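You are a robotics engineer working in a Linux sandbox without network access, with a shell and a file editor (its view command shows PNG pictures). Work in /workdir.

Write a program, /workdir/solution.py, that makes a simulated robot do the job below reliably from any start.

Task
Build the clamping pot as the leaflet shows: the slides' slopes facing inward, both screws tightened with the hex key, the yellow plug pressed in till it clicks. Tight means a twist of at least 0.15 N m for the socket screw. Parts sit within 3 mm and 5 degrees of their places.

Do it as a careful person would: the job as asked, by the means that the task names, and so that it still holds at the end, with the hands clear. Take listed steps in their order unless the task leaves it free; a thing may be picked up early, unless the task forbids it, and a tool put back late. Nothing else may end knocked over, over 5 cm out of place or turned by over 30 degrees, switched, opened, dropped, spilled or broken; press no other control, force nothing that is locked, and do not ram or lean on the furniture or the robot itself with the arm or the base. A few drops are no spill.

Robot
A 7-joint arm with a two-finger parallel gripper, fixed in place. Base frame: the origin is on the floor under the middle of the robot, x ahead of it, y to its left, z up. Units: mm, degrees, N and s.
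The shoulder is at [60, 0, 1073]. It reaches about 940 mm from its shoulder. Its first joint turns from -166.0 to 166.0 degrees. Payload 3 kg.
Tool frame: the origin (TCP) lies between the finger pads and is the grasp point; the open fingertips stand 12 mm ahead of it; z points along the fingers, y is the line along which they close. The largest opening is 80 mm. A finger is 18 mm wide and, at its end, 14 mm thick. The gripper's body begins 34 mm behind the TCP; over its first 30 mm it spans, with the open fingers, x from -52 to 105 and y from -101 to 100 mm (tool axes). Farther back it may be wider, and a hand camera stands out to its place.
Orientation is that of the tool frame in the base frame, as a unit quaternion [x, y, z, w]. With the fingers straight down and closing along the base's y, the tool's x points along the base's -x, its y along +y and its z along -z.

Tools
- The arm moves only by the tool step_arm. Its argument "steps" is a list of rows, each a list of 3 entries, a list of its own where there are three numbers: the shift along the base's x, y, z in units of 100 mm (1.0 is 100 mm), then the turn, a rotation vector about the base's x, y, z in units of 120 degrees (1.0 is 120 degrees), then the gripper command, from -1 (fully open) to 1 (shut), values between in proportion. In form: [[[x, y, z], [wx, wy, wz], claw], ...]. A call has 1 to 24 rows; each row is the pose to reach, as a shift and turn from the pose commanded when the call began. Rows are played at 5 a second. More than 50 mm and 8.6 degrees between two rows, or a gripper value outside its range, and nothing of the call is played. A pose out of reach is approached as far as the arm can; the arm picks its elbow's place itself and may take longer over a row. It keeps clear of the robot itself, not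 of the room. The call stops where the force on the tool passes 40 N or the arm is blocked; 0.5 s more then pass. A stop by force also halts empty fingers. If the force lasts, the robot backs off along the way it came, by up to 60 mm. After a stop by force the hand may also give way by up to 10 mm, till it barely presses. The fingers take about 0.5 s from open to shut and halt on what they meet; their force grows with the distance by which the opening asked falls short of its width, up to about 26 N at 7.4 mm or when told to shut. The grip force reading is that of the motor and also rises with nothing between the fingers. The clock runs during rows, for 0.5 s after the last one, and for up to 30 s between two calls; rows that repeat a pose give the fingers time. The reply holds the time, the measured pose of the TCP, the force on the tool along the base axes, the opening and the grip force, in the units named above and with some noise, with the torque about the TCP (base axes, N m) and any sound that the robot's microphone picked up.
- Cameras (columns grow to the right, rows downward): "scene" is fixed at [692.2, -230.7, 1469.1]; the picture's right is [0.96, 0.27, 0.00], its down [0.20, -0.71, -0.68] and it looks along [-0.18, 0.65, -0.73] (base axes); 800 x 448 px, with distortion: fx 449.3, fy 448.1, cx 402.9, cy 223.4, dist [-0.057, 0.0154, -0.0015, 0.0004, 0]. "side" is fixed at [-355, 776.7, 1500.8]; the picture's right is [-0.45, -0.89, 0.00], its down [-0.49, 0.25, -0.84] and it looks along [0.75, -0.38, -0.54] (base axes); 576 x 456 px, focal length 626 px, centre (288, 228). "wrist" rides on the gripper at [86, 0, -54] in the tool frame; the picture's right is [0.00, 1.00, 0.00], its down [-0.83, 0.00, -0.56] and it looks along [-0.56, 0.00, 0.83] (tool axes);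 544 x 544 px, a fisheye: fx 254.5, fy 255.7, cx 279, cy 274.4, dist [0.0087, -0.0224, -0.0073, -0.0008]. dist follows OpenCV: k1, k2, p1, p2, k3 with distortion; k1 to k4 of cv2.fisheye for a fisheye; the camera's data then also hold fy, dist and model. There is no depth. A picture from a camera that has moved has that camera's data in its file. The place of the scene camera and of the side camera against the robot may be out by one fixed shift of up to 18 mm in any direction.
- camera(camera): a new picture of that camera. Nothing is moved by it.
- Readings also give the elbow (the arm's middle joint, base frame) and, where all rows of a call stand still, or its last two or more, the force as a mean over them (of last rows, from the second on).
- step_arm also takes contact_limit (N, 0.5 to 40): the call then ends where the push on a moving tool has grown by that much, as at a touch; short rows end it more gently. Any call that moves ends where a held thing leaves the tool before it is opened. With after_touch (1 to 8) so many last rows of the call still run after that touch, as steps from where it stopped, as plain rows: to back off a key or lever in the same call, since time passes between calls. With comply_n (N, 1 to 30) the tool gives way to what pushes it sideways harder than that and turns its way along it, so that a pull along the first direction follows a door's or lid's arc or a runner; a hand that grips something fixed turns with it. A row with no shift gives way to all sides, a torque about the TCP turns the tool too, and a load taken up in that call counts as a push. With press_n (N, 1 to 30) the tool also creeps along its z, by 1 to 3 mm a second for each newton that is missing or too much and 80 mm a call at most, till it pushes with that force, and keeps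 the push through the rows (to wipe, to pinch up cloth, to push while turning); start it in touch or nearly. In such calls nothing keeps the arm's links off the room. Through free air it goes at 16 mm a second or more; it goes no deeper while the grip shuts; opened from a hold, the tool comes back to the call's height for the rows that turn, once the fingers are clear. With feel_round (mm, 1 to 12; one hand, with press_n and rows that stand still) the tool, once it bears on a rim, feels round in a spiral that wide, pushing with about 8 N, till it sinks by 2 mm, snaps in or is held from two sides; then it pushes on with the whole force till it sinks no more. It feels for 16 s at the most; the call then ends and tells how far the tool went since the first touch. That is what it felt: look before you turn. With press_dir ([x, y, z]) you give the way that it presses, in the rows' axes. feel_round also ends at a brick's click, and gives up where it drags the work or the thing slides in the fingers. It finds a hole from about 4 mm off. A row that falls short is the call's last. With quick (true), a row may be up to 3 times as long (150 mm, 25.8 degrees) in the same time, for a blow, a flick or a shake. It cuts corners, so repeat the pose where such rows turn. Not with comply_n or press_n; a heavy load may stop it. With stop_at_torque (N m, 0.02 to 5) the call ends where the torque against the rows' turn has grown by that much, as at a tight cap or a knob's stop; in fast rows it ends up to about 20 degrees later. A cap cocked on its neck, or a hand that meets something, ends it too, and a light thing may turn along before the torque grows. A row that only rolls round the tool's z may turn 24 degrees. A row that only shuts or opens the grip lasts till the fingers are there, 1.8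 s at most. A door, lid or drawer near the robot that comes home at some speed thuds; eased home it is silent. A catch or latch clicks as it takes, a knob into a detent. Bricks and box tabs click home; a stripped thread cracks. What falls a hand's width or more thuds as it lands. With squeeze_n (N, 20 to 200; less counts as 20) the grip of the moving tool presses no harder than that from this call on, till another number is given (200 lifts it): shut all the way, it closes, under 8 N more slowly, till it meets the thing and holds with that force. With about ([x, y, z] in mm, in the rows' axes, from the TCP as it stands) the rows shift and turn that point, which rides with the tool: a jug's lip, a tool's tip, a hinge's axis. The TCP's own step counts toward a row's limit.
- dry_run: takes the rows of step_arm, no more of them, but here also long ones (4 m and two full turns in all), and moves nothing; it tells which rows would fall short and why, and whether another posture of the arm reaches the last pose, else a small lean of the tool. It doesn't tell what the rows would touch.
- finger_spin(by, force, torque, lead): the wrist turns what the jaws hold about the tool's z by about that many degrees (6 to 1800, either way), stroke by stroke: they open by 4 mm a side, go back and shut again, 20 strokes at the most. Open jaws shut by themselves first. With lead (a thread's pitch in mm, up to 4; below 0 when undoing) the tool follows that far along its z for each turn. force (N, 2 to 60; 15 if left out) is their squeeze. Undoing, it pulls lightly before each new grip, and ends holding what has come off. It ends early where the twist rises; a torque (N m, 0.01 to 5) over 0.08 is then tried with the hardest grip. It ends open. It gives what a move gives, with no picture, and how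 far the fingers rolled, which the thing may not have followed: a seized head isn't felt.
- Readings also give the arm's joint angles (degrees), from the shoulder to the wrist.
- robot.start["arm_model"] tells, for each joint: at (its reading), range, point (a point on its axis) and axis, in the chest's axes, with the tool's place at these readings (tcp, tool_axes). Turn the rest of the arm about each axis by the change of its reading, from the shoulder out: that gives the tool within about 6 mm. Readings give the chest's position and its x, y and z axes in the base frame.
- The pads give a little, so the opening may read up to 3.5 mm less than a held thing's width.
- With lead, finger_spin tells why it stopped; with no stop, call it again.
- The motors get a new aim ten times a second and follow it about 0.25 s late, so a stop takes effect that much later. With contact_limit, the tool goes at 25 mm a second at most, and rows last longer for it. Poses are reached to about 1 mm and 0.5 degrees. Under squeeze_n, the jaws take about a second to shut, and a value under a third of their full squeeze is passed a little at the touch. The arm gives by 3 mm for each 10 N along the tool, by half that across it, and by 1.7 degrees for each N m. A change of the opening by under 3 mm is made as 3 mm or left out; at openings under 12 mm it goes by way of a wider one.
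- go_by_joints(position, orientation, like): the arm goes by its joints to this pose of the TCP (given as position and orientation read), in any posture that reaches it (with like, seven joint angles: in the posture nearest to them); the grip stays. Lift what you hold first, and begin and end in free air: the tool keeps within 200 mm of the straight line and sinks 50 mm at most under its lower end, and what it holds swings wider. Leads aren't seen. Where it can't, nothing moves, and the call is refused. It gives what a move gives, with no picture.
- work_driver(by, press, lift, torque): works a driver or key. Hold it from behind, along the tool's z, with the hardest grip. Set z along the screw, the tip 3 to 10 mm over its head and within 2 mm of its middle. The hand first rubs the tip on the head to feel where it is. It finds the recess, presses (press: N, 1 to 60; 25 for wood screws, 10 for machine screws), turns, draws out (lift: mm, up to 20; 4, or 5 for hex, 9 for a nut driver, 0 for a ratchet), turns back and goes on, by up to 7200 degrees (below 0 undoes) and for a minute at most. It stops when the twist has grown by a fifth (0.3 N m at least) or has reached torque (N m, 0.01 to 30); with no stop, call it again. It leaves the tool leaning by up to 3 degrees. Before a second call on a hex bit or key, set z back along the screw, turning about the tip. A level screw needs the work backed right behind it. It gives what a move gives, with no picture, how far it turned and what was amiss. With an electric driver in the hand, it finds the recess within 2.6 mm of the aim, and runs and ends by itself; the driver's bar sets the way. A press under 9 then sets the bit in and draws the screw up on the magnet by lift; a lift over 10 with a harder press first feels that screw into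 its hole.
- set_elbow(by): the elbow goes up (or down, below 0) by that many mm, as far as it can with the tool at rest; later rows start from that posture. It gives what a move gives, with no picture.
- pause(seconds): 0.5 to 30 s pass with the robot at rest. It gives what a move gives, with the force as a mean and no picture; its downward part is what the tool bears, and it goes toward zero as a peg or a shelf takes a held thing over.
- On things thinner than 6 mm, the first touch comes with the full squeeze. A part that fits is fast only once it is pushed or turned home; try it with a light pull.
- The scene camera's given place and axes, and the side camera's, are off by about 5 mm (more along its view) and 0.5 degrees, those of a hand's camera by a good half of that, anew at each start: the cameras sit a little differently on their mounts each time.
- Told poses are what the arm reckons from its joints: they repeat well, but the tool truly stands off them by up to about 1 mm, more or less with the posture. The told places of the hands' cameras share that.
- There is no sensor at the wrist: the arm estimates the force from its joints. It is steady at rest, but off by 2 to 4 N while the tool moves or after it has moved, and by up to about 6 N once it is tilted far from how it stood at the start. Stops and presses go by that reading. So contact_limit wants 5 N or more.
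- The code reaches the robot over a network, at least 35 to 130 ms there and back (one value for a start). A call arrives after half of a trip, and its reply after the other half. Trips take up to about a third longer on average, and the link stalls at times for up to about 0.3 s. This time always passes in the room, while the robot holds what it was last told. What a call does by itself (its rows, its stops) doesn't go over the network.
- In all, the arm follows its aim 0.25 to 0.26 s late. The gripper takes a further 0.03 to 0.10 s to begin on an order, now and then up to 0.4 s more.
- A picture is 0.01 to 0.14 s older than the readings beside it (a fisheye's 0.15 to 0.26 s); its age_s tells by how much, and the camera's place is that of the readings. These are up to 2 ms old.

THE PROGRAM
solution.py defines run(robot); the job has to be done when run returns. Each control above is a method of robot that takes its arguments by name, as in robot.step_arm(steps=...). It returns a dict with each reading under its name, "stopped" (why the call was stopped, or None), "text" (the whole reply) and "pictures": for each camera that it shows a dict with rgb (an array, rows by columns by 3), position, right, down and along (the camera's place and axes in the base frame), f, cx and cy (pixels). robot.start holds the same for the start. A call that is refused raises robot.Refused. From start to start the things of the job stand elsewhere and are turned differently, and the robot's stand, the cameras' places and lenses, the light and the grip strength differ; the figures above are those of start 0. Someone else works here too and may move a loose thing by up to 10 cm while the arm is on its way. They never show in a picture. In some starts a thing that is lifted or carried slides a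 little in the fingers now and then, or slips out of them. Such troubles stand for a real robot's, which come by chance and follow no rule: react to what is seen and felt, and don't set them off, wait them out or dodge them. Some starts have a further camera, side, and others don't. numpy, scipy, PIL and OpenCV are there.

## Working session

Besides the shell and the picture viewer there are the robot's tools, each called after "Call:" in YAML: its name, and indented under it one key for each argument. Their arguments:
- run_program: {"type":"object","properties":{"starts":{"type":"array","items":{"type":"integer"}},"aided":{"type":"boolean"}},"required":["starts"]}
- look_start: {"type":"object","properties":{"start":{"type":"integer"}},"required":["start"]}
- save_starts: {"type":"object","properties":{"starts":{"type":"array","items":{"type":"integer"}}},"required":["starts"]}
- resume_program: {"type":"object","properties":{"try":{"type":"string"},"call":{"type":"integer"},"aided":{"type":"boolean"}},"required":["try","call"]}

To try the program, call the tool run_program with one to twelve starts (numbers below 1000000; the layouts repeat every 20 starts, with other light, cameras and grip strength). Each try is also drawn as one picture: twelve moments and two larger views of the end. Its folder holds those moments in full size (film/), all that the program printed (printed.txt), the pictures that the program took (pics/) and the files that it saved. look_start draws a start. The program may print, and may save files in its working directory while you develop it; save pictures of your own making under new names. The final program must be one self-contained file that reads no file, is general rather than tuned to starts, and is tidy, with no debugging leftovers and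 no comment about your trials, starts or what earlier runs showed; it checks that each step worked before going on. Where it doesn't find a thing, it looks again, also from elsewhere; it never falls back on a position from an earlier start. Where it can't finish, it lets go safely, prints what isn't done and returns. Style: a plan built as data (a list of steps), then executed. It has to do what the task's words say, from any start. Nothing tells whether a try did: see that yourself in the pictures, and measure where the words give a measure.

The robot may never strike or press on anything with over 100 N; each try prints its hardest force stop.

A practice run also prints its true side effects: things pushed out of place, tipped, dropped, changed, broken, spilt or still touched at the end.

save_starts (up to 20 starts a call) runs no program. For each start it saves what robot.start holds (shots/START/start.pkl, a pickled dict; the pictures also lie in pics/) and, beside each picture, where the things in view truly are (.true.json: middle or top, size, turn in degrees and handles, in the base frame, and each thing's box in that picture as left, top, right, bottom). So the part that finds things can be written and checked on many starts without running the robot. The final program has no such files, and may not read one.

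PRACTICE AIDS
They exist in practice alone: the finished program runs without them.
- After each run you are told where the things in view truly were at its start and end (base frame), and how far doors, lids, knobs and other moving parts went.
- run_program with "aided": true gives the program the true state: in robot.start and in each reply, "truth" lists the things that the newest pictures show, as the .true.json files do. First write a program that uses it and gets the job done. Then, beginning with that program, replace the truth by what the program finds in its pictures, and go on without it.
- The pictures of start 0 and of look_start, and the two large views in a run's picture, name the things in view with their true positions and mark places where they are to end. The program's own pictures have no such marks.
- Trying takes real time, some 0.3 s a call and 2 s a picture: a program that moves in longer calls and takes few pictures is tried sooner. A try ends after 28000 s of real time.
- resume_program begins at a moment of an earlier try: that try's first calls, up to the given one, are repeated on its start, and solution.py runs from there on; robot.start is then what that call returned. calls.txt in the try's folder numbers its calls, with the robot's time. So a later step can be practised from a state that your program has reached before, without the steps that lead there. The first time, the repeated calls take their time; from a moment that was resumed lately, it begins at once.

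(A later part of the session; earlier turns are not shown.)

```bash
cd /workdir; cat src/40_arm.py src/50_find.py
```

```text
# ---------------------------------------------------------------- the arm

DOWN = np.diag([-1.0, 1.0, -1.0])
SHOULDER = np.array([60.0, 0.0, 1073.0])
UPPER_ARM, FOREARM = 326.6, 392.8
LEAST_BEND = -26.0       # of the wrist
GIVE = np.array([0.15, 0.15, 0.3])      # mm for each newton
YAW_RANGE = (-105.0, 195.0)      # of the tool, against the direction in which the arm points


def tool_turn(yaw, tilt=0.0, roll=0.0):
    """Fingers down, the camera looking along yaw. A positive tilt lifts the camera's side."""
    return turn(Z * yaw) @ turn(Y * tilt) @ turn(X * roll) @ DOWN


def lean_and_yaw(pose):
    """The tool's lean off the vertical (a rotation vector), and its yaw as the wrist joint has to count it."""
    lean = swing(-Z, pose[:3, 2])
    bearing = heading(pose[:3, 3] - 210 * pose[:3, 2] - SHOULDER)
    yaw = heading((lean.T @ pose[:3, :3] @ DOWN)[:, 0])
    return turn_of(lean), bearing + 45 + wrap(yaw - bearing - 45), bearing


def strain(pose):
    """Roughly how far the pose lies beyond what the arm reaches with ease; below zero it is within."""
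    _, yaw, bearing = lean_and_yaw(pose)
    wrist = pose[:3, 3] - 210 * pose[:3, 2] - SHOULDER
    ahead = wrist @ pose[:3, 2]
    aside = np.sqrt(max(wrist @ wrist - ahead ** 2, 0)) - 88
    stretch = np.hypot(aside, ahead)
    forearm = np.arccos(np.clip((FOREARM ** 2 + stretch ** 2 - UPPER_ARM ** 2) / (2 * FOREARM * stretch), -1, 1))
    bend = np.degrees(np.arctan2(aside, ahead) - forearm) - 12
    return max(stretch - 708, 330 - stretch, 2 * (LEAST_BEND - bend), YAW_RANGE[0] - yaw + bearing, yaw - bearing - YAW_RANGE[1])


def between(start, end, step=45.0):
    """Poses from start (left out) to end, turning the way round that the wrist allows."""
    (lean0, yaw0, _), (lean1, yaw1, _) = lean_and_yaw(start), lean_and_yaw(end)
    shift = end[:3, 3] - start[:3, 3]
    count = int(np.ceil(max(1e-3, np.linalg.norm(shift) / step, (np.linalg.norm(lean1 - lean0) + abs(yaw1 - yaw0)) / 8)))
    return [pose_of(start[:3, 3] + share * shift,
                    turn(lean0 + share * (lean1 - lean0)) @ tool_turn(yaw0 + share * (yaw1 - yaw0)))
            for share in np.arange(1, count + 1) / count]


class Arm:
    """Drives the robot to absolute poses and keeps its last readings."""

    def __init__(self, robot):
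        self.robot, self.heard = robot, ""
        self.read(robot.start)
        self.aim, self.adrift = self.pose, True
        self.claw = float(np.clip(1 - self.opening / 40, -1, 1))
        self.first_picture = robot.start["pictures"]["wrist"]
        self.mount = inverse(self.pose) @ View(self.first_picture).told

    def read(self, reply):
        self.reply, self.text, self.stopped = reply, reply["text"], reply["stopped"]
        self.pose = pose_of(reply["position"], Rotation.from_quat(reply["orientation"]).as_matrix())
        self.opening, self.force = reply["gripper_width"], np.array(reply["force"], float)
        self.heard += "".join(line for line in self.text.splitlines() if line.startswith("heard"))

    def rows(self, poses):
        rows, last = [], np.zeros(3)
        for pose in poses:
            change = change_between(self.aim, pose)
            last = min((change[3:] + extra * unit(change[3:]) for extra in (0, -360)), key=lambda way: np.linalg.norm(way - last))
            rows.append([(change[:3] / 100).tolist(), (last / 120).tolist(), self.claw])
        return rows

    def play(self, poses, **options):
        """Goes through the poses. Returns whether it came to the last one without a stop."""
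        for first in range(0, len(poses), 24):
            batch = poses[first:first + 24]
            self.read(self.robot.step_arm(steps=self.rows(batch), **options))
            if self.stopped or "out of reach" in self.text or "press_n" in options:
                self.lose_aim()
                return False
            self.aim = batch[-1]
            at_rest = len(batch) > 1 and batch[-2] is batch[-1] and np.linalg.norm(self.force) < 5
            if at_rest and self.adrift and np.linalg.norm(self.pose[:3, 3] - self.aim[:3, 3]) > 0.8:
                self.aim = self.pose
            self.adrift &= not at_rest
        return True

    def lose_aim(self):
        """After a call that ends by itself, the aim is only known from where the tool is and how hard it presses."""
        pressing = np.linalg.norm(self.force) > 4 and "now the measured one" not in self.text
        self.aim, self.adrift = shifted(self.pose, -GIVE * self.force * pressing), True

    def move(self, *poses, step=45.0, settle=1, **options):
        path = [self.aim]
        for pose in poses:
            path += between(path[-1], pose, step)
        return self.play(path[1:] + path[-1:] * settle, **options)

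    def creep(self, *poses):
        """Goes slowly, and only till the tool touches something."""
        return self.move(*poses, step=2.0, contact_limit=8)

    def reaches(self, *poses):
        path = [self.aim]
        for pose in poses:
            steps = between(path[-1], pose)
            path += steps[::-(len(steps) // (24 // len(poses)) + 1)][::-1]
        return "fall short" not in self.robot.dry_run(steps=self.rows(path[1:]))["text"]

    def raise_elbow(self):
        """Leaning the tool swings the elbow aside, where it would stay."""
        if abs(level(lean_and_yaw(self.pose)[2] + 90) @ (self.reply["elbow"] - SHOULDER)) > 130:
            self.read(self.robot.set_elbow(by=250))

    def grip(self, opening):
        claw = float(np.clip(1 - opening / 40, -1, 1))
        if claw != self.claw:
            self.claw = claw
            self.play([self.aim] * 2)

    def look(self):
        return View(self.robot.camera(camera="wrist")["pictures"]["wrist"], self.pose, self.opening, self.mount)

    def view_from(self, tool):
        """What the camera would have in sight with the open hand at that pose."""
        return View(self.first_picture, tool, 80.0, self.mount)

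    def pose_to_see(self, target, yaw, tilt, distance):
        """The tool pose that has the target in the middle of the wrist picture."""
        rotation = tool_turn(yaw, tilt)
        return pose_of(target - rotation @ carry(self.mount, Z * distance), rotation)


# ---------------------------------------------------------------- finding the kit

def disc(radius):
    size = int(np.ceil(radius))
    kernel = (np.hypot(*np.mgrid[-size:size + 1, -size:size + 1]) <= radius).astype(np.float32)
    return kernel / kernel.sum()


def spot(image, inner, outer):
    """How much more of the image lies within inner cells of each cell than in the ring out to outer."""
    within, all_of = (cv2.filter2D(image.astype(np.float32), -1, disc(r)) for r in (inner, outer))
    return within - (all_of * outer ** 2 - within * inner ** 2) / (outer ** 2 - inner ** 2)


def kit_guesses(views):
    """Places to look for the housing: it stands between the blue cover and the red springs."""
    points = grid(np.array([0, 0, BENCH_GUESS + 30]), 1000, 4)
    guesses = []
    for view in views:
        shown = view.within(view.project(points), 1)
        blue, red = (view.sample(view.mask(colour), points) * shown for colour in ("blue", "red"))
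        round_blue = spot(blue, 16.5, 25)
        springs = cv2.filter2D(np.minimum(np.maximum(spot(red, 2.5, 6), 0), red), -1, disc(24))
        for index in peaks(round_blue, 0.4, 20)[:3]:
            apart = np.linalg.norm(points - points[index], axis=-1)
            beside = springs * (apart > 280) * (apart < 480)
            middle = points[beside >= 0.9 * beside.max()].mean(0) if beside.max() > 0.005 else points[index]
            guesses.append((round_blue[index] + min(20 * beside.max(), 0.5), (points[index] + middle) / 2))
    return [place for _, place in sorted(guesses, key=lambda guess: -guess[0])]


def ring_pairs(view, centre, reach):
    """Poses of the things that have two green rings on a diagonal, as the housing and the cover do."""
    points = grid(centre, reach, 1.0)
    green = view.sample(view.mask("green"), points) * view.within(view.project(points))
    score = spot(green, 8.5, 14)
    rings = [(score[index], points[index]) for index in peaks(score, 0.04, 10)[:12]]
    pairs = [(min(s, t), upright((a + b) / 2, heading(b - a) - 45)) for (s, a), (t, b) in itertools.combinations(rings, 2)
             if abs(np.linalg.norm(b - a) / np.hypot(2 * HOLE, 2 * HOLE) - 1) < 0.15]
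    return [pose for _, pose in sorted(pairs, key=lambda pair: -pair[0])]


def find_housing(view, centre, reach, yaw=None):
    """The housing's pose from one view; of its two like headings, the one nearer to yaw."""
    for pose in ring_pairs(view, centre, reach):
        if view.sample(view.mask("blue"), carry(pose, ring(50, 24))).mean() < 0.2:
            if yaw is not None and abs(wrap(heading(pose[:, 0]) - yaw)) > 90:
                pose = pose @ upright((0, 0, 0), 180)
            pose, agree = fit(HOUSING, pose, [view], [5, 5, 15, 0.3, 0.3, 4], (8, 6, 4, 3, 2, 1.5))
            if agree > 0.5:
                return pose
    return None


def votes(views, points, measure, things=(), near=np.inf, doubt=0.3):
    """The mean of measure(view, points) at each point of a grid, over the views that show that point.

    With more doubt, it takes more and nearer views to come up to that mean.
    """
    total, count = np.zeros((2, *points.shape[:2]), np.float32)
    coarse = points[1::3, 1::3]
    for view in views:
        distance = np.linalg.norm(coarse - view.eye, axis=-1)
        weight = 300 ** 2 / (distance ** 2 + 150 ** 2) * (distance < near)
        weight[weight > 0] *= view.shows(coarse[weight > 0], things, -1)
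        weight = cv2.resize(weight, points.shape[1::-1])
        if weight.any():
            total[weight > 0] += weight[weight > 0] * measure(view, points[weight > 0])
            count += weight
    return total / (count + doubt)


def colour_at(colour):
    return lambda view, points: view.sample(view.mask(colour), points)


def find_slab(kind, views, housing, known):
    """The pose of the tray or the mat, by the colour just inside its rim against that just outside."""
    half, height = kind.shape.solids[0].corners[:, :2].max(0), -kind.shape.corners[:, 2].min()
    points = grid(housing[:3, 3] + Z * (height - HOUSING_HEIGHT), 520, 4)
    seen = votes(views, points, colour_at(kind.colour), known)
    seen *= heights(known, points * (1, 1, 0)) == 0
    guesses = []
    for yaw in range(0, 180, 5):
        outside = (abs(grid(np.zeros(3), 180, 4) @ turn(Z * yaw))[..., :2] - half).max(-1)
        inner, outer = (outside > -16) & (outside <= 0), (outside > 4) & (outside < 20)
        score = cv2.filter2D(seen, -1, (inner / inner.sum() - outer / outer.sum()).astype(np.float32))
        guesses.append((score.max(), upright(points.reshape(-1, 3)[score.argmax()], yaw)))
    score, pose = max(guesses, key=lambda guess: guess[0])
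    fits = [fit(kind.shape, pose @ upright((0, 0, 0), flip), views, [6, 6, 1, 0.1, 0.1, 3], (7, 5, 3, 2), known)
            for flip in (0, 180)]
    pose, agree = max(fits, key=lambda found: found[1])
    return Thing(kind, pose) if score > 0.3 and agree > 0.3 else None


def find_leaflet(views, housing):
    """The leaflet's pose, from the two blue pictures in its lowest row."""
    points = grid(housing[:3, 3] + Z * (LEAFLET_PICTURES[0][2] - HOUSING_HEIGHT), 440, 3)
    blue = votes(views, points, colour_at("blue"))
    score = spot(blue, 8, 16)
    found = []
    for first, second in itertools.permutations([points[index] for index in peaks(score, 0.15, 20)[:5]], 2):
        span = np.subtract(*LEAFLET_PICTURES[::-1])
        pose = upright(first, heading(second - first) - heading(span)) @ pose_of(-np.array(LEAFLET_PICTURES[0]))
        if abs(np.linalg.norm(second - first) - np.linalg.norm(span)) < 20 and carry(inverse(pose), housing[:3, 3])[1] < 0:
            found.append(fit(LEAFLET, pose, views, [8, 8, 0.5, 0.1, 0.1, 3], (10, 7, 4, 2)))
    pose, agree = max(found, key=lambda pair: pair[1], default=(None, 0))
    return Thing(KINDS["leaflet"], pose) if agree > 0.25 else None


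def heights(things, points):
    """The height of the highest of the things over each point of a level grid at height 0; 0 where there is none."""
    tops = np.zeros(points.shape[:2])
    for thing in things:
        for solid in thing.shape.solids:
            corners = carry(thing.pose, solid.corners)
            columns, rows = (slice(*np.searchsorted(line, (ends.min(), ends.max())))
                             for line, ends in ((points[0, :, 0], corners[:, 0]), (points[:, 0, 1], corners[:, 1])))
            if tops[rows, columns].size:
                tops[rows, columns] = np.maximum(tops[rows, columns], solid.tops(thing.pose, points[rows, columns]))
    return tops


# ---------------------------------------------------------------- finding the parts

SURE, LIKELY, POSSIBLE = 0.64, 0.45, 0.3        # how well a part matches the pictures
FLAT, LEANING = (3, 3, 0.2, 0.7, 0.7, 10), (3, 3, 3, 10, 10, 10)        # how far the pose of a part may be out


def pin_at(view, points):
    """How well the sides and the rim of a pin that stood on each of the points would match the edges in the view."""
    grey = np.log(view.smooth().mean(2) + 12)
    slopes = np.dstack([cv2.Sobel(grey, -1, 1, 0), cv2.Sobel(grey, -1, 0, 1)]) / 0.2

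    def edge(pixels, outward):
        slope, outward = np.mean([sample(slopes, at) for at in pixels], axis=0), unit(outward)
        askew = slope[..., 0] * outward[..., 1] - slope[..., 1] * outward[..., 0]
        return np.clip(abs((slope * outward).sum(-1)) - abs(askew), -1, 1)

    across = unit(np.cross(points - view.eye, Z))
    foot, top = view.project(points), view.project(points + 30 * Z)
    side, back = (view.project(points + 30 * Z + way) - top for way in (across, np.cross(Z, across)))
    sides = [edge([foot + (top - foot) * share + way for share in (0.3, 0.5, 0.7, 0.85)], way) for way in (-3.8 * side, 3.8 * side)]
    rim = [edge([top + way], way) for way in (x * side + y * back for x, y, _ in ring(3.6, 8))]
    return np.min(sides, axis=0) + 2 * np.mean(rim, axis=0)


def streaks(shine, step, yaw):
    """How much each cell of a level grid looks like the middle of the streak of light on a pin that lies along yaw."""
    def mean_at(ahead, aside):
        cells = abs(grid(np.zeros(3), 30, step) @ turn(Z * yaw) - (ahead, aside, 0))
        kernel = (cells[..., 0] < 5) & (cells[..., 1] < 2.5)
        return cv2.filter2D(shine, -1, (kernel / kernel.sum()).astype(np.float32))

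    around = [mean_at(*offset) for offset in ((-24, 0), (24, 0), (0, -9), (0, 9))]
    return np.min([mean_at(ahead, 0) for ahead in (-9, 0, 9)], axis=0) - np.max(around, axis=0)


def pin_guesses(kind, views, points, free, step, things, square):
    """Places where a pin may stand or lie, each with its rest and heading; the likeliest of each sort first."""
    edges = votes(views, points + 22 * Z, lambda view, at: pin_at(view, at - 22 * Z), things, 280, 5)
    shine = votes(views, points + 6 * Z, colour_at("shiny"), things, 340)
    yaws = range(0, 180, 12)
    lying = np.array([streaks(shine, step, yaw) for yaw in yaws])
    yield [(points[index], [(-Z, square)]) for index in peaks((edges + spot(edges, 1, 4)) * free, 0.4, 12 / step)]
    yield [(points[index], [(X, yaws[lying[:, index[0], index[1]].argmax()])]) for index in peaks(lying.max(0) * free, 0.2, 12 / step)]


def colour_guesses(kind, views, points, free, step, things, square):
    """Places where there is a spot of the kind's colour, the likeliest first, each with all rests and headings."""
    flat = kind.resting(kind.rests[0][0])
    seen = votes(views, points + Z * carry(flat, kind.middle)[2], colour_at(kind.colour), things, 340)
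    size = np.sqrt(np.prod(np.ptp(carry(flat, kind.painted.corners), axis=0)[:2])) / 2
    ways = [(down, square + yaw) for down, period in kind.rests for yaw in np.arange(0, period or 1, kind.grain)]
    score = spot(seen, size / step, (1.3 * size + 6) / step)
    yield [(points[index], ways) for index in peaks(score * free, 0.1, 0.8 * kind.radius / step)]


def guesses(kind, views, centre, reach, supports, others):
    """Groups of poses that a part of that kind may have, each with the shifts by which they may be out."""
    trays = [thing.pose for thing in supports if thing.kind.name == "tray"]
    nests, square = [tray @ nest for tray in trays for nest in kind.nests], sum(heading(tray[:, 0]) for tray in trays)
    for place, poses in itertools.groupby(nests, key=lambda pose: tuple(pose[:2, 3].round())):
        if np.abs(place - centre[:2]).max() < reach:
            yield list(poses), np.zeros((1, 3))
    step = 4 if kind.radius > 22 else 2 if kind.colour else 1.5
    points = grid(np.r_[centre[:2], 0], reach, step)
    crowd, points[..., 2] = heights(others, points), heights(supports, points)
    search = colour_guesses if kind.colour else pin_guesses
    for ranking in search(kind, views, points, crowd <= points[..., 2], step, supports + others, square):
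        for place, ways in ranking[:2 + min(int(reach / 40), 2 * kind.count + 2)]:
            for height in np.unique(heights(supports, grid(place * (1, 1, 0), 7, 7)).round(1)):
                yield [kind.resting(down, np.r_[place[:2], height], yaw) for down, yaw in ways], grid(np.zeros(3), 10, 1.25).reshape(-1, 3)


def fill(kind, poses, shifts, view, cells=40):
    """For each pose and shift, how much more of the kind's colour lies inside the outline than just outside."""
    middle = carry(poses[0], kind.middle)
    centre = view.project(middle)
    outlines = [view.project(np.array([carry(pose, solid.corners) for pose in poses])) - centre for solid in kind.painted.solids]
    cell = max(abs(pixels).max() for pixels in outlines) / (cells / 2 - 4)
    kernels = []
    for index in range(len(poses)):
        inside = np.zeros((cells, cells), np.uint8)
        for pixels in outlines:
            cv2.fillConvexPoly(inside, cv2.convexHull(((pixels[index] / cell + cells / 2) * 16).astype(np.int32)), 1, shift=4)
        outside = cv2.dilate(inside, np.ones((5, 5))) - inside
        kernels.append((inside / inside.sum() - outside / outside.sum()).ravel())
    window = (np.dstack(np.mgrid[:cells, :cells][::-1]).reshape(-1, 2) - cells / 2) * cell
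    scores = kernels @ sample(view.mask(kind.colour), view.project(middle + shifts) + window[:, None])
    if len(kind.greens):
        marks = view.project(np.array([carry(pose, kind.greens) for pose in poses])[:, :, None] + shifts)
        scores += (sample(view.mask("green"), marks) - sample(view.mask(kind.colour), marks) + 1).mean(1)
    return scores


def contrast(paints, pose, views, things):
    """The share of the outlines of coloured shapes, where they show, with more of the colour just inside than just outside."""
    steps = [np.zeros(1)]
    for view, (shape, colour) in itertools.product(views, paints):
        _, pixels, _, normals = outline(view, shape, pose, things, True)
        steps.append(sample(view.mask(colour), pixels - 2.5 * normals) - sample(view.mask(colour), pixels + 2.5 * normals))
    return ramp(np.concatenate(steps), 0.03, 0.3).mean()


def best_views(views, point, things, near):
    """The nearest views that show the point, from different directions."""
    chosen = []
    for view in sorted(views, key=lambda view: np.linalg.norm(view.eye - point)):
        if len(chosen) < 4 and np.linalg.norm(view.eye - point) < near and view.shows(point + ring(3, 4), things, -1).all() \
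                and all(angle_between(view.eye - point, other.eye - point) > 10 for other in chosen):
            chosen.append(view)
    return chosen


def settle(kind, pose, views, things, spread=FLAT):
    """The part that is near that pose, with a score from 0 to 1 for how well it matches the views."""
    paints = [(kind.painted, kind.colour)] + ([(kind.shaft, "black")] if kind.shaft else [])
    if kind.colour:
        pose, agree = fit(kind.painted, pose, views, spread, (7, 4, 2.5), things, kind.colour)
    if kind.shaft and spread is LEANING:
        swung = [pose @ pose_of(kind.middle, turn(X * angle)) @ pose_of(-kind.middle) for angle in np.arange(-21, 22, 1.5)]
        pose = max(swung, key=lambda pose: contrast(paints[1:], pose, views, ()))
    if kind.crisp:
        pose, agree = fit(kind.shape, pose, views, spread, (3.5, 2, 1.5), things)
    return Thing(kind, pose, agree * (contrast(paints, pose, views, things) if kind.colour else 1))


def best_of(things):
    return max(things, key=lambda thing: thing.score)


def shortlist(kind, poses, shifts, views, things, most=10):
    """Of these poses, each with the best of the shifts, those that suit the colours best; with a score, and the views to use."""
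    middle = carry(poses[0], kind.middle)
    views = best_views(views, middle + Z * 0.3 * np.ptp(kind.painted.corners @ poses[0][2, :3]), things, 250 + 6 * kind.radius)
    if len(views) < 2 or not kind.colour:
        return float(len(views) > 1), poses[:most], views
    scores, chosen = np.mean([fill(kind, poses, shifts, view) for view in views], axis=0), []
    for index in np.argsort(-scores.max(1)):
        if len(chosen) < min(most, 2 + len(poses) // 24) and scores[index].max() >= scores.max() - 0.2 * abs(scores.max()) \
                and all(np.linalg.norm(change_between(poses[index], other)[3:]) > 1.6 * kind.grain for other in chosen):
            chosen.append(shifted(poses[index], shifts[scores[index].argmax()]))
    return scores.max() + (len(shifts) == 1), chosen, views


def overlap(thing, other):
    """Whether the two would fill the same space."""
    return any((solid.gaps(carry(inverse(a.pose), b.middle)) < 2).all()
               for a, b in ((thing, other), (other, thing)) for solid in a.shape.solids)


def stands(part):
    return part.pose[2, 2] > 0.95


def alike(thing, other, shift, angle):
    """Whether two parts of one kind lie in the same place and the same way, to within that shift and angle."""
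    kind = thing.kind
    axes = [2] if len(kind.twins) > 2 else [0, 2]
    turned = min(max(angle_between((thing.pose @ twin)[:3, axis], other.pose[:3, axis]) for axis in axes) for twin in kind.twins)
    return np.linalg.norm(thing.middle - other.middle) < shift and turned < angle


def detect(kind, views, centre, reach, supports, others):
    """What may be parts of that kind within reach of the centre, the surest first."""
    found, things = [], supports + others
    lists = [shortlist(kind, *guess, views, things) for guess in guesses(kind, views, centre, reach, supports, others)]
    for promise, poses, seen_in in sorted(lists, key=lambda entry: -entry[0]):
        sure = [thing for thing in found if thing.score > SURE]
        if promise > 0.2 and len(sure) < kind.count and not any(overlap(Thing(kind, poses[0]), thing) for thing in sure):
            part = best_of(settle(kind, pose, seen_in, things) for pose in poses)
            floats = part.corners[:, 2].min() > heights(supports, grid(part.middle * (1, 1, 0), 3, 3)).max() + 3
            found.append(replace(part, score=part.score * (0.7 if floats else 1)))
    parts = []
    for thing in sorted(found, key=lambda thing: -thing.score):
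        if thing.score > 0.12 and not any(overlap(thing, other) for other in others + parts):
            parts.append(thing)
    return parts


@functools.lru_cache(maxsize=None)
def attitudes(kind):
    """Rotations that are spread evenly over the ways in which a part can lie or lean."""
    step = np.clip(kind.grain, 12, 20)
    axes = [level(137.5 * i) * np.sqrt(1 - z * z) + Z * z for i, z in enumerate(np.linspace(-1, 1, int(41253 / step ** 2)))]
    rotations = [swing(Z, axis) @ turn(Z * spin) for axis in axes for spin in np.arange(0, 360 / len(kind.twins) - 4, step)]
    downs = np.array([twin[:3, :3] @ unit(down) for down, _ in kind.rests for twin in kind.twins])
    return [rotation for rotation in rotations if (downs @ -rotation[2]).max() > 0.7]


def tumbles(part, views, things):
    """Poses near the part's place, at any height and slant, from which it is worth fitting its shape."""
    def at(middle, rotations):
        return [pose_of(middle - rotation @ kind.middle, rotation) for rotation in rotations]

    kind = part.kind
    if not kind.colour:
        tilts = [turn(unit(np.cross(part.pose[:3, 2], Z)) * tilt) @ part.pose[:3, :3] for tilt in (0, -20, 20)]
        return [pose for up in (0, 4, 8, 12) for pose in at(part.middle + up * Z, tilts)]
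    rotations, near = attitudes(kind), np.array([-1, 0, 1]) * kind.radius / 10
    wide = box(*[np.linspace(-10, 10, 9)] * 2, np.linspace(-8, 20, 10)) * max(1, kind.radius / 30)
    rough = shortlist(kind, at(part.middle, rotations[::1 + len(rotations) // 120]), wide, views, things)[1][0]
    return shortlist(kind, at(carry(rough, kind.middle), rotations), box(near, near, near), views, things)[1]


def examine(part, views, things):
    """The part as close views show it: as it was thought to lie, unless another pose suits them better."""
    def shown(thing):
        return sum(len(outline(view, kind.shape, thing.pose, things, False)[0]) for view in views) + 1

    def merit(thing):
        return thing.score * np.sqrt(min(1, shown(thing) / shown(part)))

    kind = part.kind
    poses = [part.pose, *(tumbles(part, views, things) if part.score < 0.55 else ())]
    rival = max((settle(kind, pose, views, things, LEANING) for pose in poses), key=merit)
    rival = settle(kind, rival.pose, views, things, LEANING)
    seldom_flat = kind.shaft and not stands(part)
    return rival if seldom_flat or merit(rival) > part.score + 0.08 and not alike(rival, part, 2, 5) else part
```

```bash
cd /workdir; cat src/60_reach.py src/65_grasp.py
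```

```text
# ---------------------------------------------------------------- planning moves and views

BULK_MARGIN = 4.0       # the hand's body is less well known than the fingers


def hand_clearance(room, pose, sweep, opening, enough):
    """The least gap, up to enough, that the hand leaves on its way from the pose by sweep."""
    enough = room.clearance(hand(opening), pose, sweep, enough)
    toward = pose[:3, :3].T @ (SHOULDER - pose[:3, 3])
    for shape, at in ((BULK, pose), (WRIST, pose @ upright((0, 0, 0), heading(toward)))):
        if enough > 0:
            enough = room.clearance(shape, at, sweep, enough + BULK_MARGIN) - BULK_MARGIN
    return enough


def route(room, start, goal, opening, load, lowest):
    """Poses that lead up, across and down to the goal, as low as is safe. The load is a thing in the tool's axes."""
    def clear(pose, after):
        sweep = after[:3, 3] - pose[:3, 3]
        return hand_clearance(room, pose, sweep, opening, 14) >= 14 and (
            load is None or room.clearance(load.shape, pose @ load.pose, sweep, 14) >= 14)

    for height in max(lowest, min(start[2, 3], goal[2, 3])) + np.arange(0, 200, 15):
        corners = [shifted(pose, Z * max(0, height - pose[2, 3])) for pose in (start, goal)]
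        path = corners[:1] + between(*corners)
        if all(map(clear, path, path[1:] + path[-1:])):
            break
    return [*corners, goal]


def view_poses(arm, room, targets, distance):
    """Free and reachable tool poses that have one of the targets in the middle of the picture."""
    poses = [arm.pose_to_see(target, heading(target - SHOULDER) + yaw, tilt, distance)
             for target in targets for yaw in range(-90, 181, 45) for tilt in (-15, 0, 20)]
    return [pose for pose in poses if strain(pose) < -8 and hand_clearance(room, pose, 150 * Z, 80, 15) >= 15]


def choose_views(earlier, candidates, spots, things, times, near, least):
    """Of the candidate views, the few with which each spot is seen that many times, from near and from different sides."""
    def sight(view):
        rays = view.eye - spots
        return view.shows(spots, things, -1) * ramp(np.linalg.norm(rays, axis=1), 1.15 * near, near), unit(rays)

    def take(index):
        seen[:] += worth[index]
        worth[:] = np.minimum(worth, np.where(worth[index] > 0, np.linalg.norm(rays - rays[index], axis=2) / 0.6, 1))

    if not candidates:
        return []
    worth, rays = map(np.array, zip(*map(sight, earlier + candidates)))
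    seen, chosen = np.zeros(len(spots)), []
    for first in range(len(earlier)):
        take(first)
    while True:
        gains = (np.exp(-seen) * np.minimum(worth, np.maximum(times - seen, 0))).sum(1)
        if gains.max() < least:
            return chosen
        take(gains.argmax())
        chosen.append((earlier + candidates)[gains.argmax()])


# ---------------------------------------------------------------- planning how to take and put a part

MOST_LEAN = 57.0
GAPS = ((12.0, 0.0), (6.0, 0.5))        # by how much the fingers open wider than the part, and the cost of that
SQUARE = [(0, 0)]                       # by how much the fingers come askew: about the vertical, and about the level
ROLLED = [(0, roll) for roll in (0, -7, 7, -14, 14)]
ASKEW = [(yaw, roll) for yaw in (0, -8, 8, -16, 16) for _, roll in ROLLED]
CROSSWISE = [(side * yaw, 0) for yaw in (24, 32, 40, 48) for side in (-1, 1)]
RELEASE = 6.0
ELBOW_ROOM = Shape().body(drum(35, 3, 30))
MARGINS = ((1, 0.6, np.inf), (2, 0.6, 1.0), (2, 2.0, 0.25), (4, 0.6, 0.5), (7, 0.6, 0.2))      # sideways, upward, cost if less
LOW_CORNERS = np.vstack([box((97,), (-16, 16), (-46,)), box((-52,), (-22, 22), (-49,)), box((-21, 21), (-102, 102), (-34,))])


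@functools.lru_cache(maxsize=None)
def fingertips(opening):
    ends = box(np.linspace(-9, 9, 5), (0, 4.7, 9.3, 14), (12,))
    sides = box((-9, 9), (0, 7, 14), (7, 2, -4))
    return np.vstack([(np.vstack([ends, sides]) + Y * opening / 2) * (1, side, 1) for side in (1, -1)])


def hand_points(opening):
    """The fingertips, and points on the rest of the hand that a long part could meet."""
    fingers = box((-10.5, 10.5), (-opening / 2 - 3, opening / 2 + 3), (-12, -20, -28))
    palm = np.vstack([box(np.linspace(-21, 21, 7), (0,), (-34,)), box((-21, 21), (0,), (-42, -50)), box((-32, -42, -52), (0,), (-49,))])
    return np.vstack([fingertips(opening), fingers, palm])


@dataclass(eq=False)
class Hold:
    """The tool turned one way against a part, and the places where its centre may then be. All in the part's axes."""
    width: float
    rotation: np.ndarray
    places: np.ndarray
    costs: np.ndarray


@functools.lru_cache(maxsize=None)
def holds(kind):
    """A hold is the cheaper, the more of the part lies well inside the pads."""
    found, offsets = [], box(np.arange(-13.5, 14, 1.5), [0], np.arange(-24, 8.0))
    twins = np.array(kind.twins)[:, :3, :3]
    for pinch in kind.pinches:
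        middle, choices = pinch.patch.mean(0), []
        for flip, pitch in itertools.product((0, 180), range(0, 360, 10)):
            rotation = swing(Y, pinch.axis) @ turn(Y * pitch) @ turn(Z * flip)
            if any(abs(twins @ rotation - earlier).max((1, 2)).min() < 0.04 for earlier, _, _ in choices):
                continue
            x, _, z = np.moveaxis((pinch.patch - middle) @ rotation - offsets[:, None], -1, 0)
            covered = (ramp(9 - abs(x), 0.5, 6) * ramp(12 - z, 0.3, 4) * ramp(z, -6, -3)).sum(1)
            choices.append((rotation, middle + offsets @ rotation.T, covered))
        best = max(covered.max() for *_, covered in choices)
        for rotation, places, covered in choices:
            good = covered > 0.02 * best
            tips = places[good, None] + hand_points(pinch.width + 5) @ rotation.T
            good[good] = np.all([solid.gaps(tips).max(2).min(1) > 1.2 for solid in kind.shape.solids], axis=0)
            if good.any():
                off_centre = ((places[good] - middle) @ rotation[:, 0] / 12) ** 2
                found.append(Hold(pinch.width, rotation, places[good], 0.4 * (best / covered[good]) ** 0.8 + 0.3 * off_centre))
    return found


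def suits(hold, pose, most_lean, most_roll=0.2):
    """Whether, with the part at that pose, the fingers close about level and point down enough."""
    _, closing, fingers = pose[2, :3] @ hold.rotation
    return abs(closing) < most_roll and -fingers > np.cos(np.radians(most_lean))


@dataclass(eq=False)
class Reach:
    """One end of a move: a hold on the part at some pose, with what each of the hold's places costs there."""
    hold: Hold
    pose: np.ndarray
    opening: float
    costs: np.ndarray
    spent: bool = False


@dataclass
class Move:
    tool: np.ndarray        # where the part is taken
    way: list               # the shifts that lead away from there
    opening: float
    width: float
    held: np.ndarray        # the part's pose in the tool's axes
    goal: np.ndarray = None         # its pose as it is let go
    cost: float = 0.0
    settled: np.ndarray = None      # its pose after that, where it is only put down to be taken anew


class Planner:
    """Finds ways to carry a part among the other things."""

    def __init__(self, things):
        self.things, self.room, self.maps = things, Room(things), {}

    def ground(self, points):
        """Under each point, the heights that the fingers have to stay above, one for each of the margins."""
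        centre = tuple((points.reshape(-1, 3)[0, :2] / 50).round() * 50)
        if centre not in self.maps:
            tops = heights(self.things, grid(np.r_[centre, 0], 150, 1.0)).astype(np.float32)
            self.maps[centre] = np.dstack([cv2.dilate(tops, (disc(side) > 0).astype(np.uint8)) + up for side, up, _ in MARGINS])
        cells = (points[..., :2] - centre + 150.5).astype(int).clip(0, 300)
        return self.maps[centre][cells[..., 1], cells[..., 0]]

    def reach(self, hold, pose, opening, extra=0.0, floor=0.0):
        """The hold on a part at that pose, in a list that is empty if the arm or the fingers can't get there."""
        tool = pose @ pose_of(hold.places[hold.costs.argmin()], hold.rotation)
        if strain(tool) > 0:
            return []
        outposts = np.vstack([fingertips(opening) @ tool[:3, :3].T, LOW_CORNERS @ tool[:3, :3].T - Z * BULK_MARGIN])
        tips = carry(pose, hold.places)[:, None] + outposts
        costs = np.where((tips[..., 2:] < np.maximum(self.ground(tips), floor)).any(1), [cost for *_, cost in MARGINS], 0).sum(1)
        lean, yaw, bearing = lean_and_yaw(tool)
        costs += extra + lean @ lean / 30 ** 2 + ((yaw - bearing - 30) / 250) ** 2 + ramp(strain(tool), -25, 0)
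        return [Reach(hold, pose, opening, costs)] if np.isfinite(costs).any() else []

    def takes(self, part, skews):
        """The ways to close the fingers on the part. Coming at it askew, they line it up as they close."""
        found, floor, most_roll = [], part.corners[:, 2].min() + part.kind.sill, 0.5 if skews in (ASKEW, CROSSWISE) else 0.2
        for hold, twin in itertools.product(holds(part.kind), part.kind.twins):
            pose = part.pose @ twin
            closing = pose[:3, :3] @ hold.rotation[:, 1]
            for (yaw, roll), (gap, extra) in itertools.product(skews, GAPS) if suits(hold, pose, MOST_LEAN, most_roll) else ():
                skew = np.hypot(yaw, roll)
                turned = pose_of(part.middle, turn(Z * yaw + np.cross(closing, Z) * roll)) @ pose_of(-part.middle) @ pose
                cost = extra + skew / 10 + 5 * abs(closing[2])
                found += self.reach(hold, turned, hold.width + gap + max(0.25 * skew, 0.45 * abs(yaw) - 3), cost, floor)
        return found

    def way_out(self, part, tool, opening, straight=False):
        """Shifts by which the hand gets from the tool pose into the open with the part: straight up, or along the fingers."""
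        rise = Z * (3 + max(0, self.ground(part.corners)[:, 3].max() - part.corners[:, 2].min()))
        for way in ([np.maximum(rise, 40 * Z)], [rise, rise - 55 * tool[:3, 2]])[:1 if straight else 2]:
            stops = [Z, *way, way[-1] + 120 * Z]
            if all(hand_clearance(self.room, shifted(tool, a), b - a, opening, 0.5) >= 0.5 for a, b in zip(stops, stops[1:])) \
                    and self.room.clearance(part.shape, shifted(part.pose, way[-1]), 120 * Z, 2) >= 2:
                return way
        return None

    def moves(self, kind, takes, goals, most_lean=MOST_LEAN):
        """The ways to bring a part to one of the goals with one hold, the best first."""
        options = []
        for hold, group in itertools.groupby(takes, key=lambda take: take.hold):
            puts = [put for goal in goals if suits(hold, goal, most_lean) for put in self.reach(hold, goal, hold.width + RELEASE)]
            for take in group if puts else ():
                totals = hold.costs + take.costs + np.array([put.costs for put in puts])
                options += [(total[best], best, take, put) for put, total, best in zip(puts, totals, totals.argmin(1))]
        for cost, best, take, put in sorted(options, key=lambda option: option[0]):
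            if cost < np.inf and not take.spent and not put.spent:
                grip = pose_of(take.hold.places[best], take.hold.rotation)
                if not (way := self.way_out(Thing(kind, take.pose), take.pose @ grip, take.opening)):
                    take.spent = True
                    continue
                put.spent = True
                if self.way_out(Thing(kind, put.pose), put.pose @ grip, put.opening, straight=True):
                    yield Move(take.pose @ grip, way, take.opening, take.hold.width, inverse(grip), put.pose, cost)

    def to_seats(self, part, seats, most_lean, skews):
        goals = [seat @ twin for seat in seats for twin in part.kind.twins]
        return self.moves(part.kind, self.takes(part, skews), goals, most_lean)

    def to_rests(self, part, places, rests, skews):
        """Moves to one of the places, in each of the part's first so many rests."""
        kind, takes = part.kind, self.takes(part, skews) if rests else []
        for down, period in kind.rests[:rests]:
            flats = [kind.resting(down, place, yaw) for place in places for yaw in range(0, period or 1, 45)]
            flats = [flat for flat in flats if self.room.clearance(kind.shape, shifted(flat, 3 * Z), Z, 1) >= 1]
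            goals = [(goal @ twin, flat) for flat in flats for goal in set_downs(kind, flat) for twin in kind.twins]
            for move in self.moves(kind, takes, [goal for goal, _ in goals]):
                yield replace(move, settled=next(flat for goal, flat in goals if goal is move.goal))

    def choices(self, part, seats, most_lean, places):
        """Moves to a seat, or else to a rest from which further holds get there; the plainest first."""
        def leads_on(move):
            after, key = Thing(part.kind, move.settled), move.settled.tobytes()
            if key not in known:
                known[key] = any(self.to_seats(after, seats, most_lean, SQUARE)) \
                    or any(map(leads_on, self.to_rests(after, places, after.rest, SQUARE)))
            return known[key]

        known = {}
        yield from itertools.takewhile(lambda move: move.cost < 3, self.to_seats(part, seats, most_lean, SQUARE))
        yield from self.to_seats(part, seats, most_lean, ROLLED)
        for skews in (SQUARE, ASKEW, CROSSWISE):
            moves = self.to_rests(part, places, part.rest + 1, skews)
            yield from filter(leads_on, (move for move in moves if not alike(Thing(part.kind, move.settled), part, 15, 25)))
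        yield from self.to_rests(part, places, part.rest, ASKEW)

    def free_places(self, housing):
        """Places on the bench beside the housing where a part can be put down, those nearest to the robot first."""
        places = [place for radius in (145, 175) for place in ring(radius, 16, housing[:3, 3] - Z * HOUSING_HEIGHT)
                  if self.room.clearance(ELBOW_ROOM, pose_of(place), Z, 1) >= 1]
        return sorted(places, key=lambda place: np.linalg.norm(place - SHOULDER) + 9 * np.linalg.norm(place - housing[:3, 3]))[:2]


def set_downs(kind, flat):
    """Poses from which a part that is let go settles in the flat one, rather than toppling the other way."""
    def tipped(tip):
        part = Thing(kind, nudged(flat, np.r_[0, 0, 0, tip]))
        return Thing(kind, shifted(part.pose, Z * (Thing(kind, flat).corners[:, 2].min() + 1.5 - part.corners[:, 2].min())))

    axes = np.unique([flat[:3, :3] @ pinch.axis for pinch in kind.pinches], axis=0)
    tips = [axis * tip for axis in axes for tip in kind.tips if abs(axis[2]) < 0.1]
    return [tipped(0 * Z).pose] + [tipped(tip).pose for tip in tips if tipped(1.25 * tip).middle[2] > tipped(1.15 * tip).middle[2]]
```

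```bash
cd /workdir; cat src/70_bench.py src/90_plan.py
```

```text
# ---------------------------------------------------------------- the robot at the bench

TALL_PARTS, SMALL_PARTS = ["cover", "key", "plug", "bush"], ["slide", "spring", "screw", "pin"]


class Mishap(Exception):
    """Something went wrong that a new try may put right."""


class Trouble(Exception):
    """Something that the robot could not put right."""


class Bench:
    """What the robot knows of the bench, and how it gets to know it."""

    def __init__(self, robot):
        self.arm = Arm(robot)
        self.fixtures, self.loose, self.views = {}, [], []
        self.fitted = []        # the parts that are in the pot, in the housing's axes
        self.load = None        # the part in the fingers, in the tool's axes
        self.known = False      # whether the list of loose parts is up to date
        self.searches = 0       # how many surveys there have been since a part was last taken
        self.letdowns = []      # parts that could not be taken where they seemed to be

    @property
    def housing(self):
        return self.fixtures["housing"].pose

    def count(self, kind):
        return sum(part.kind is kind for part in self.fitted)

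    def built(self):
        return [Thing(part.kind, self.housing @ part.pose) for part in self.fitted]

    def supports(self):
        """The things that parts can lie on, and all else that stands on the bench."""
        things = self.things()
        supports = [thing for thing in things if thing.kind.name in ("bench", "housing", "tray", "mat", "cover")]
        return supports, [thing for thing in things if thing not in supports]

    def things(self, but=None):
        return [*self.fixtures.values(), *self.built(), *(thing for thing in self.loose if thing is not but)]

    def listed(self, kind):
        return [thing for thing in self.loose if thing.kind is kind]

    def room(self, *others):
        """What the hand has to keep clear of on its way. The key is allowed for even when it has not been seen."""
        guard = [Thing(KINDS["key's room"], self.fixtures["tray"].pose)] if "tray" in self.fixtures else []
        return Room([*self.things(), *guard, *others])

    def travel(self, goal, exactly=True):
        arm = self.arm
        arm.raise_elbow()
        path = route(self.room(), arm.aim, goal, arm.opening, self.load, self.housing[2, 3] + 45)
        if not arm.move(*path, step=30 if self.load else 45, settle=2) and (exactly or "out of reach" not in arm.text):
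            self.known = False
            raise Mishap(arm.stopped or "the arm fell short")

    def look_from(self, poses):
        views = []
        self.arm.grip(80)
        while poses:
            poses = sorted(poses, key=lambda pose: len(between(self.arm.aim, pose)))
            self.travel(poses.pop(0), exactly=False)
            views.append(self.arm.look())
        return views

    def find_housing(self):
        """Looks where the first pictures suggest, and then all round the robot."""
        arm = self.arm
        places = kit_guesses([View(picture) for picture in arm.robot.start["pictures"].values()])[:4]
        looks = [(place, 300) for place in places] + [(level(angle) * 620, 400) for angle in range(120, -121, -30)]
        for place, distance in looks:
            place = np.r_[place[:2], BENCH_GUESS + HOUSING_HEIGHT]
            pose = arm.pose_to_see(place, heading(place - SHOULDER), 5, distance)
            if strain(pose) < 0:
                arm.move(shifted(pose, Z * max(0, arm.aim[2, 3] - pose[2, 3])), pose, settle=2)
                housing = find_housing(arm.look(), place, 330)
                if housing is not None and self.calibrate(housing):
                    return
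        raise Trouble("the housing was not found")

    def calibrate(self, housing):
        """Looks at the housing from all sides, which tells its place and the camera's."""
        arm, centre, views = self.arm, housing[:3, 3], []
        for yaw, tilt, distance in ((0, 0, 165), (-85, 5, 165), (-85, 30, 165), (0, -20, 200), (85, 5, 165), (85, 30, 165)):
            pose = arm.pose_to_see(centre, heading(centre - SHOULDER) + yaw, tilt, distance)
            if strain(pose) < 0:
                arm.move(pose, settle=2)
                views.append(arm.look())
        sightings = [(view, find_housing(view, centre, 80, heading(housing[:, 0]))) for view in views]
        sightings = [pair for pair in sightings if pair[1] is not None]
        if len(sightings) < 3:
            return False
        arm.mount, housing, _ = calibrate(*zip(*sightings), arm.mount)
        for view in views:
            view.pose = view.tool @ arm.mount
        self.views = views
        self.fixtures = {"bench": Thing(KINDS["bench"], shifted(housing, -Z * HOUSING_HEIGHT)),
                         "housing": Thing(KINDS["housing"], housing)}
        return True

    def find_fixtures(self):
        fixtures = self.fixtures
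        known = [fixtures["housing"]]
        leaflet = find_leaflet(self.views, self.housing) or fixtures.get("leaflet")
        known += [leaflet] if leaflet else []
        for thing in (leaflet, *(find_slab(KINDS[name], self.views, self.housing, known) for name in ("tray", "mat"))):
            if thing:
                fixtures[thing.kind.name] = thing
        if leaflet and "mat" in fixtures:
            mat = fixtures["mat"].pose[:3, 3] - Z * MAT_HEIGHT
            outward = leaflet.pose[:3, 0] * np.sign(leaflet.pose[:3, 0] @ (mat - self.housing[:3, 3]))
            fixtures["other job"] = Thing(KINDS["other job"], upright(mat + OWN_SPACE * outward, heading(outward)))

    def look_at(self, spots, targets, distance, earlier, times, least, subjects=()):
        """New pictures, till the spots have been seen that many times from about that distance."""
        poses = view_poses(self.arm, self.room(*subjects), targets, distance)
        hiders = [thing for thing in self.things() if thing not in subjects]
        chosen = choose_views(earlier, [self.arm.view_from(pose) for pose in poses], spots, hiders, times, 1.2 * distance, least)
        return self.look_from([view.tool for view in chosen])

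    def scan(self, margin, distance, times):
        """Takes pictures till the bench is well seen out to that far from the kit, and finds the fixtures in them."""
        floor = self.housing[2, 3] - HOUSING_HEIGHT
        points = grid(self.housing[:3, 3] * (1, 1, 0), 600, 20)
        kit = [thing for name, thing in self.fixtures.items() if name in ("housing", "tray", "mat")]
        away = 20 * ndimage.distance_transform_edt(heights(kit, points) == 0)
        points[..., 2] = heights(list(self.fixtures.values()), points)
        wanted = (away <= margin + 70 * (3 - len(kit))) & (points[..., 2] < floor + 65) \
            & (np.linalg.norm(points[..., :2] - SHOULDER[:2], axis=2) < 900)
        targets = points[::4, ::4][wanted[::4, ::4]] * (1, 1, 0) + Z * floor
        self.views += self.look_at(points[wanted] + 6 * Z, targets, distance, self.views, times, 3.0)
        self.find_fixtures()

    def look_closely(self, part):
        """Pictures of the part from near by, and from different sides."""
        radius = part.kind.radius
        spots = part.middle + ring(0.7 * radius, 6) + Z * 0.5 * (part.corners[:, 2].max() - part.middle[2])
        for distance in 110 + radius * np.array([1, 3, 6]):
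            views = self.look_at(spots, [part.middle], distance, [], 2.5, 0.3, [part])
            if len(views) > 1:
                break
        return views

    def confirm(self, part):
        """A part that is not on the list, as close pictures show it. If it is not there, its score tells so.

        Shadows spoil close pictures more than far ones, so its earlier score still counts if it is found unmoved.
        """
        kind, views = part.kind, self.look_closely(part)
        if len(views) < 2:
            return replace(part, score=0)
        found = detect(kind, views, part.middle, 25 + kind.radius, *self.supports())
        seen = examine(best_of([*found[:1], settle(kind, part.pose, views, self.things())]), views, self.things())
        if seen.score > 0.12 and alike(seen, part, 3, 15):
            seen.score = max(seen.score, (seen.score + part.score) / 2)
        return seen

    def credible(self, part):
        """After fruitless searches, even a faint match is worth a try."""
        return part.score > POSSIBLE * 0.86 ** max(0, self.searches - 1)

    def doubt(self, part):
        return sum(other.kind is part.kind and np.linalg.norm(other.middle - part.middle) < 8 for other in self.letdowns)

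    def take_stock(self, names, thorough):
        """Lists the loose parts of these kinds. If thorough, it takes a close look at those that are in doubt."""
        self.loose = [thing for thing in self.loose if thing.kind.name not in names]
        for kind in (KINDS[name] for name in names):
            missing, parts = kind.count - self.count(kind), []
            found = detect(kind, self.views, self.housing[:3, 3], 420, *self.supports()) if missing else []
            for part in sorted(found, key=self.doubt)[:missing + 3]:
                if sum(other.score > min(LIKELY, 1.5 * part.score) for other in parts) < missing:
                    seen = self.confirm(part) if thorough and (part.score < LIKELY or self.doubt(part)) else part
                    if not self.credible(seen):
                        self.letdowns += [part] * thorough
                    elif not any(overlap(seen, other) for other in parts):
                        parts.append(seen)
            self.loose += sorted(parts, key=lambda part: 0.1 * self.doubt(part) - part.score)[:missing]

    def survey(self):
        """Finds the fixtures and all loose parts. After a fruitless time it looks farther, and from more sides."""
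        again, self.searches = self.searches, self.searches + 1
        if again > 5:
            raise Trouble("something is missing or out of reach")
        if self.fixtures:
            self.views = []
        else:
            self.find_housing()
            self.find_fixtures()
        self.scan(50, 260, 1)
        if not all(name in self.fixtures for name in ("tray", "mat", "leaflet")):
            self.scan(120 + 40 * again, 260, 2)
        if "tray" not in self.fixtures:
            raise Mishap("the tray was not found")
        self.take_stock(TALL_PARTS, False)
        self.scan(90 + 40 * again, 190, 2.5 + 0.5 * min(again, 2))
        self.take_stock(TALL_PARTS + SMALL_PARTS, False)
        for name in TALL_PARTS + SMALL_PARTS:
            parts = [part for part in self.listed(KINDS[name]) if part.score > LIKELY and not self.doubt(part)]
            if len(parts) + self.count(KINDS[name]) < KINDS[name].count:
                self.take_stock([name], True)
        self.known = True


# ---------------------------------------------------------------- the plan

CHANNELS = [upright((0, 0, 0), yaw) for yaw in range(0, 360, 90)]
BUSH_IN = Fitting(KINDS["bush"], [pose_of((0, 0, -12.5))], [(0, 20), (0, 0.5)], 45, slack=9)
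SLIDES_IN = Fitting(KINDS["slide"], [channel @ pose_of((25.9, 0, 0.5)) for channel in CHANNELS],
                    [(5, 14), (5, 2), (0, 2), (0, 0.7)], 15, slack=2.5)
SPRINGS_IN = Fitting(KINDS["spring"], [channel @ pose_of((47.9, 0, 0.5), turn(90 * Y)) for channel in CHANNELS],
                     [(6, 20), (6, 9), (-2, 9), (-2, 2.7)], 15, slack=2.5, feel=0)
PINS_IN = Fitting(KINDS["pin"], [pose_of((*hole, -11.5)) for hole in DOWEL_HOLES], [(0, 19), (0, 0.5)], 55, slack=8)
COVER_ON = Fitting(KINDS["cover"], [np.eye(4)], [(0, 26), (0, 0.3)], 25, slack=12)
SCREWS_IN = Fitting(KINDS["screw"], [pose_of((*hole, -1)) for hole in SCREW_HOLES], [(0, 26), (0, 4)], 55, slack=10)
PLUG_IN = Fitting(KINDS["plug"], [pose_of((0, 0, 25.8))], [(0, 14), (0, 1.5)], 45, slack=2.5)
KEY_BACK = Fitting(KINDS["key"], [upright((*KEY_HOLDER, -18), yaw) for yaw in (0, 180)],
                   [(0, KEY_DEPTH + 12), (0, 0.5)], 0, slack=14, feel=5, base="tray")
KEY_UP = Fitting(KINDS["key"], KINDS["key"].nests[::4], [(0, KEY_DEPTH + 10), (0, 18)], 55, slack=8, feel=5, base="tray")


@dataclass(eq=False)
class Step:
    title: str
    action: Callable        # gets the step a bit further
    done: Callable
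    tries: int              # how many actions it may take in all


def fitting_step(title, fitting):
    kind = fitting.kind
    return Step(title, lambda job: job.fit_part(fitting), lambda job: job.count(kind) == kind.count, 10 + 5 * kind.count)


PLAN = [
    Step("free the hand", Job.recover, lambda job: not job.upset, 40),
    Step("find the parts", Job.survey, lambda job: job.known, 25),
    fitting_step("put the bush into the bore", BUSH_IN),
    fitting_step("put the slides into the channels, slopes inward", SLIDES_IN),
    fitting_step("put the springs behind the slides", SPRINGS_IN),
    fitting_step("put the pins into the green holes", PINS_IN),
    fitting_step("put the cover on the pins", COVER_ON),
    fitting_step("put the screws into their holes", SCREWS_IN),
    Step("tighten both screws with the hex key", Job.tighten, lambda job: len(job.tight) == len(SCREW_HOLES), 24),
    Step("put the key back", Job.return_key, lambda job: not job.key_is_out(), 12),
    fitting_step("put the plug into the cover", PLUG_IN),
    Step("press the plug in till it clicks", Job.press_plug, lambda job: job.clicked, 3),
    Step("leave the key as it stood", Job.restore_key, lambda job: job.key_as_found, 12),
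]


def run(robot):
    """Always works on the first step that is not done, so that a mishap leads back to the steps that put it right."""
    job, tries = Job(robot), collections.Counter()
    while to_do := [step for step in PLAN if not step.done(job)]:
        step = to_do[0]
        tries[step] += 1
        try:
            if tries[step] > step.tries:
                raise Trouble("it did not work after many tries")
            step.action(job)
            if step.done(job):
                print(f"Done: {step.title}.")
        except (Mishap, robot.Refused) as mishap:
            print(f"Mishap: {mishap}.")
            job.upset = True
        except Trouble as trouble:
            print(f"Stopped: {trouble}. Not done: {'; '.join(step.title for step in to_do)}.")
            with contextlib.suppress(Mishap, robot.Refused):
                job.recover()
            break
    job.withdraw()
```

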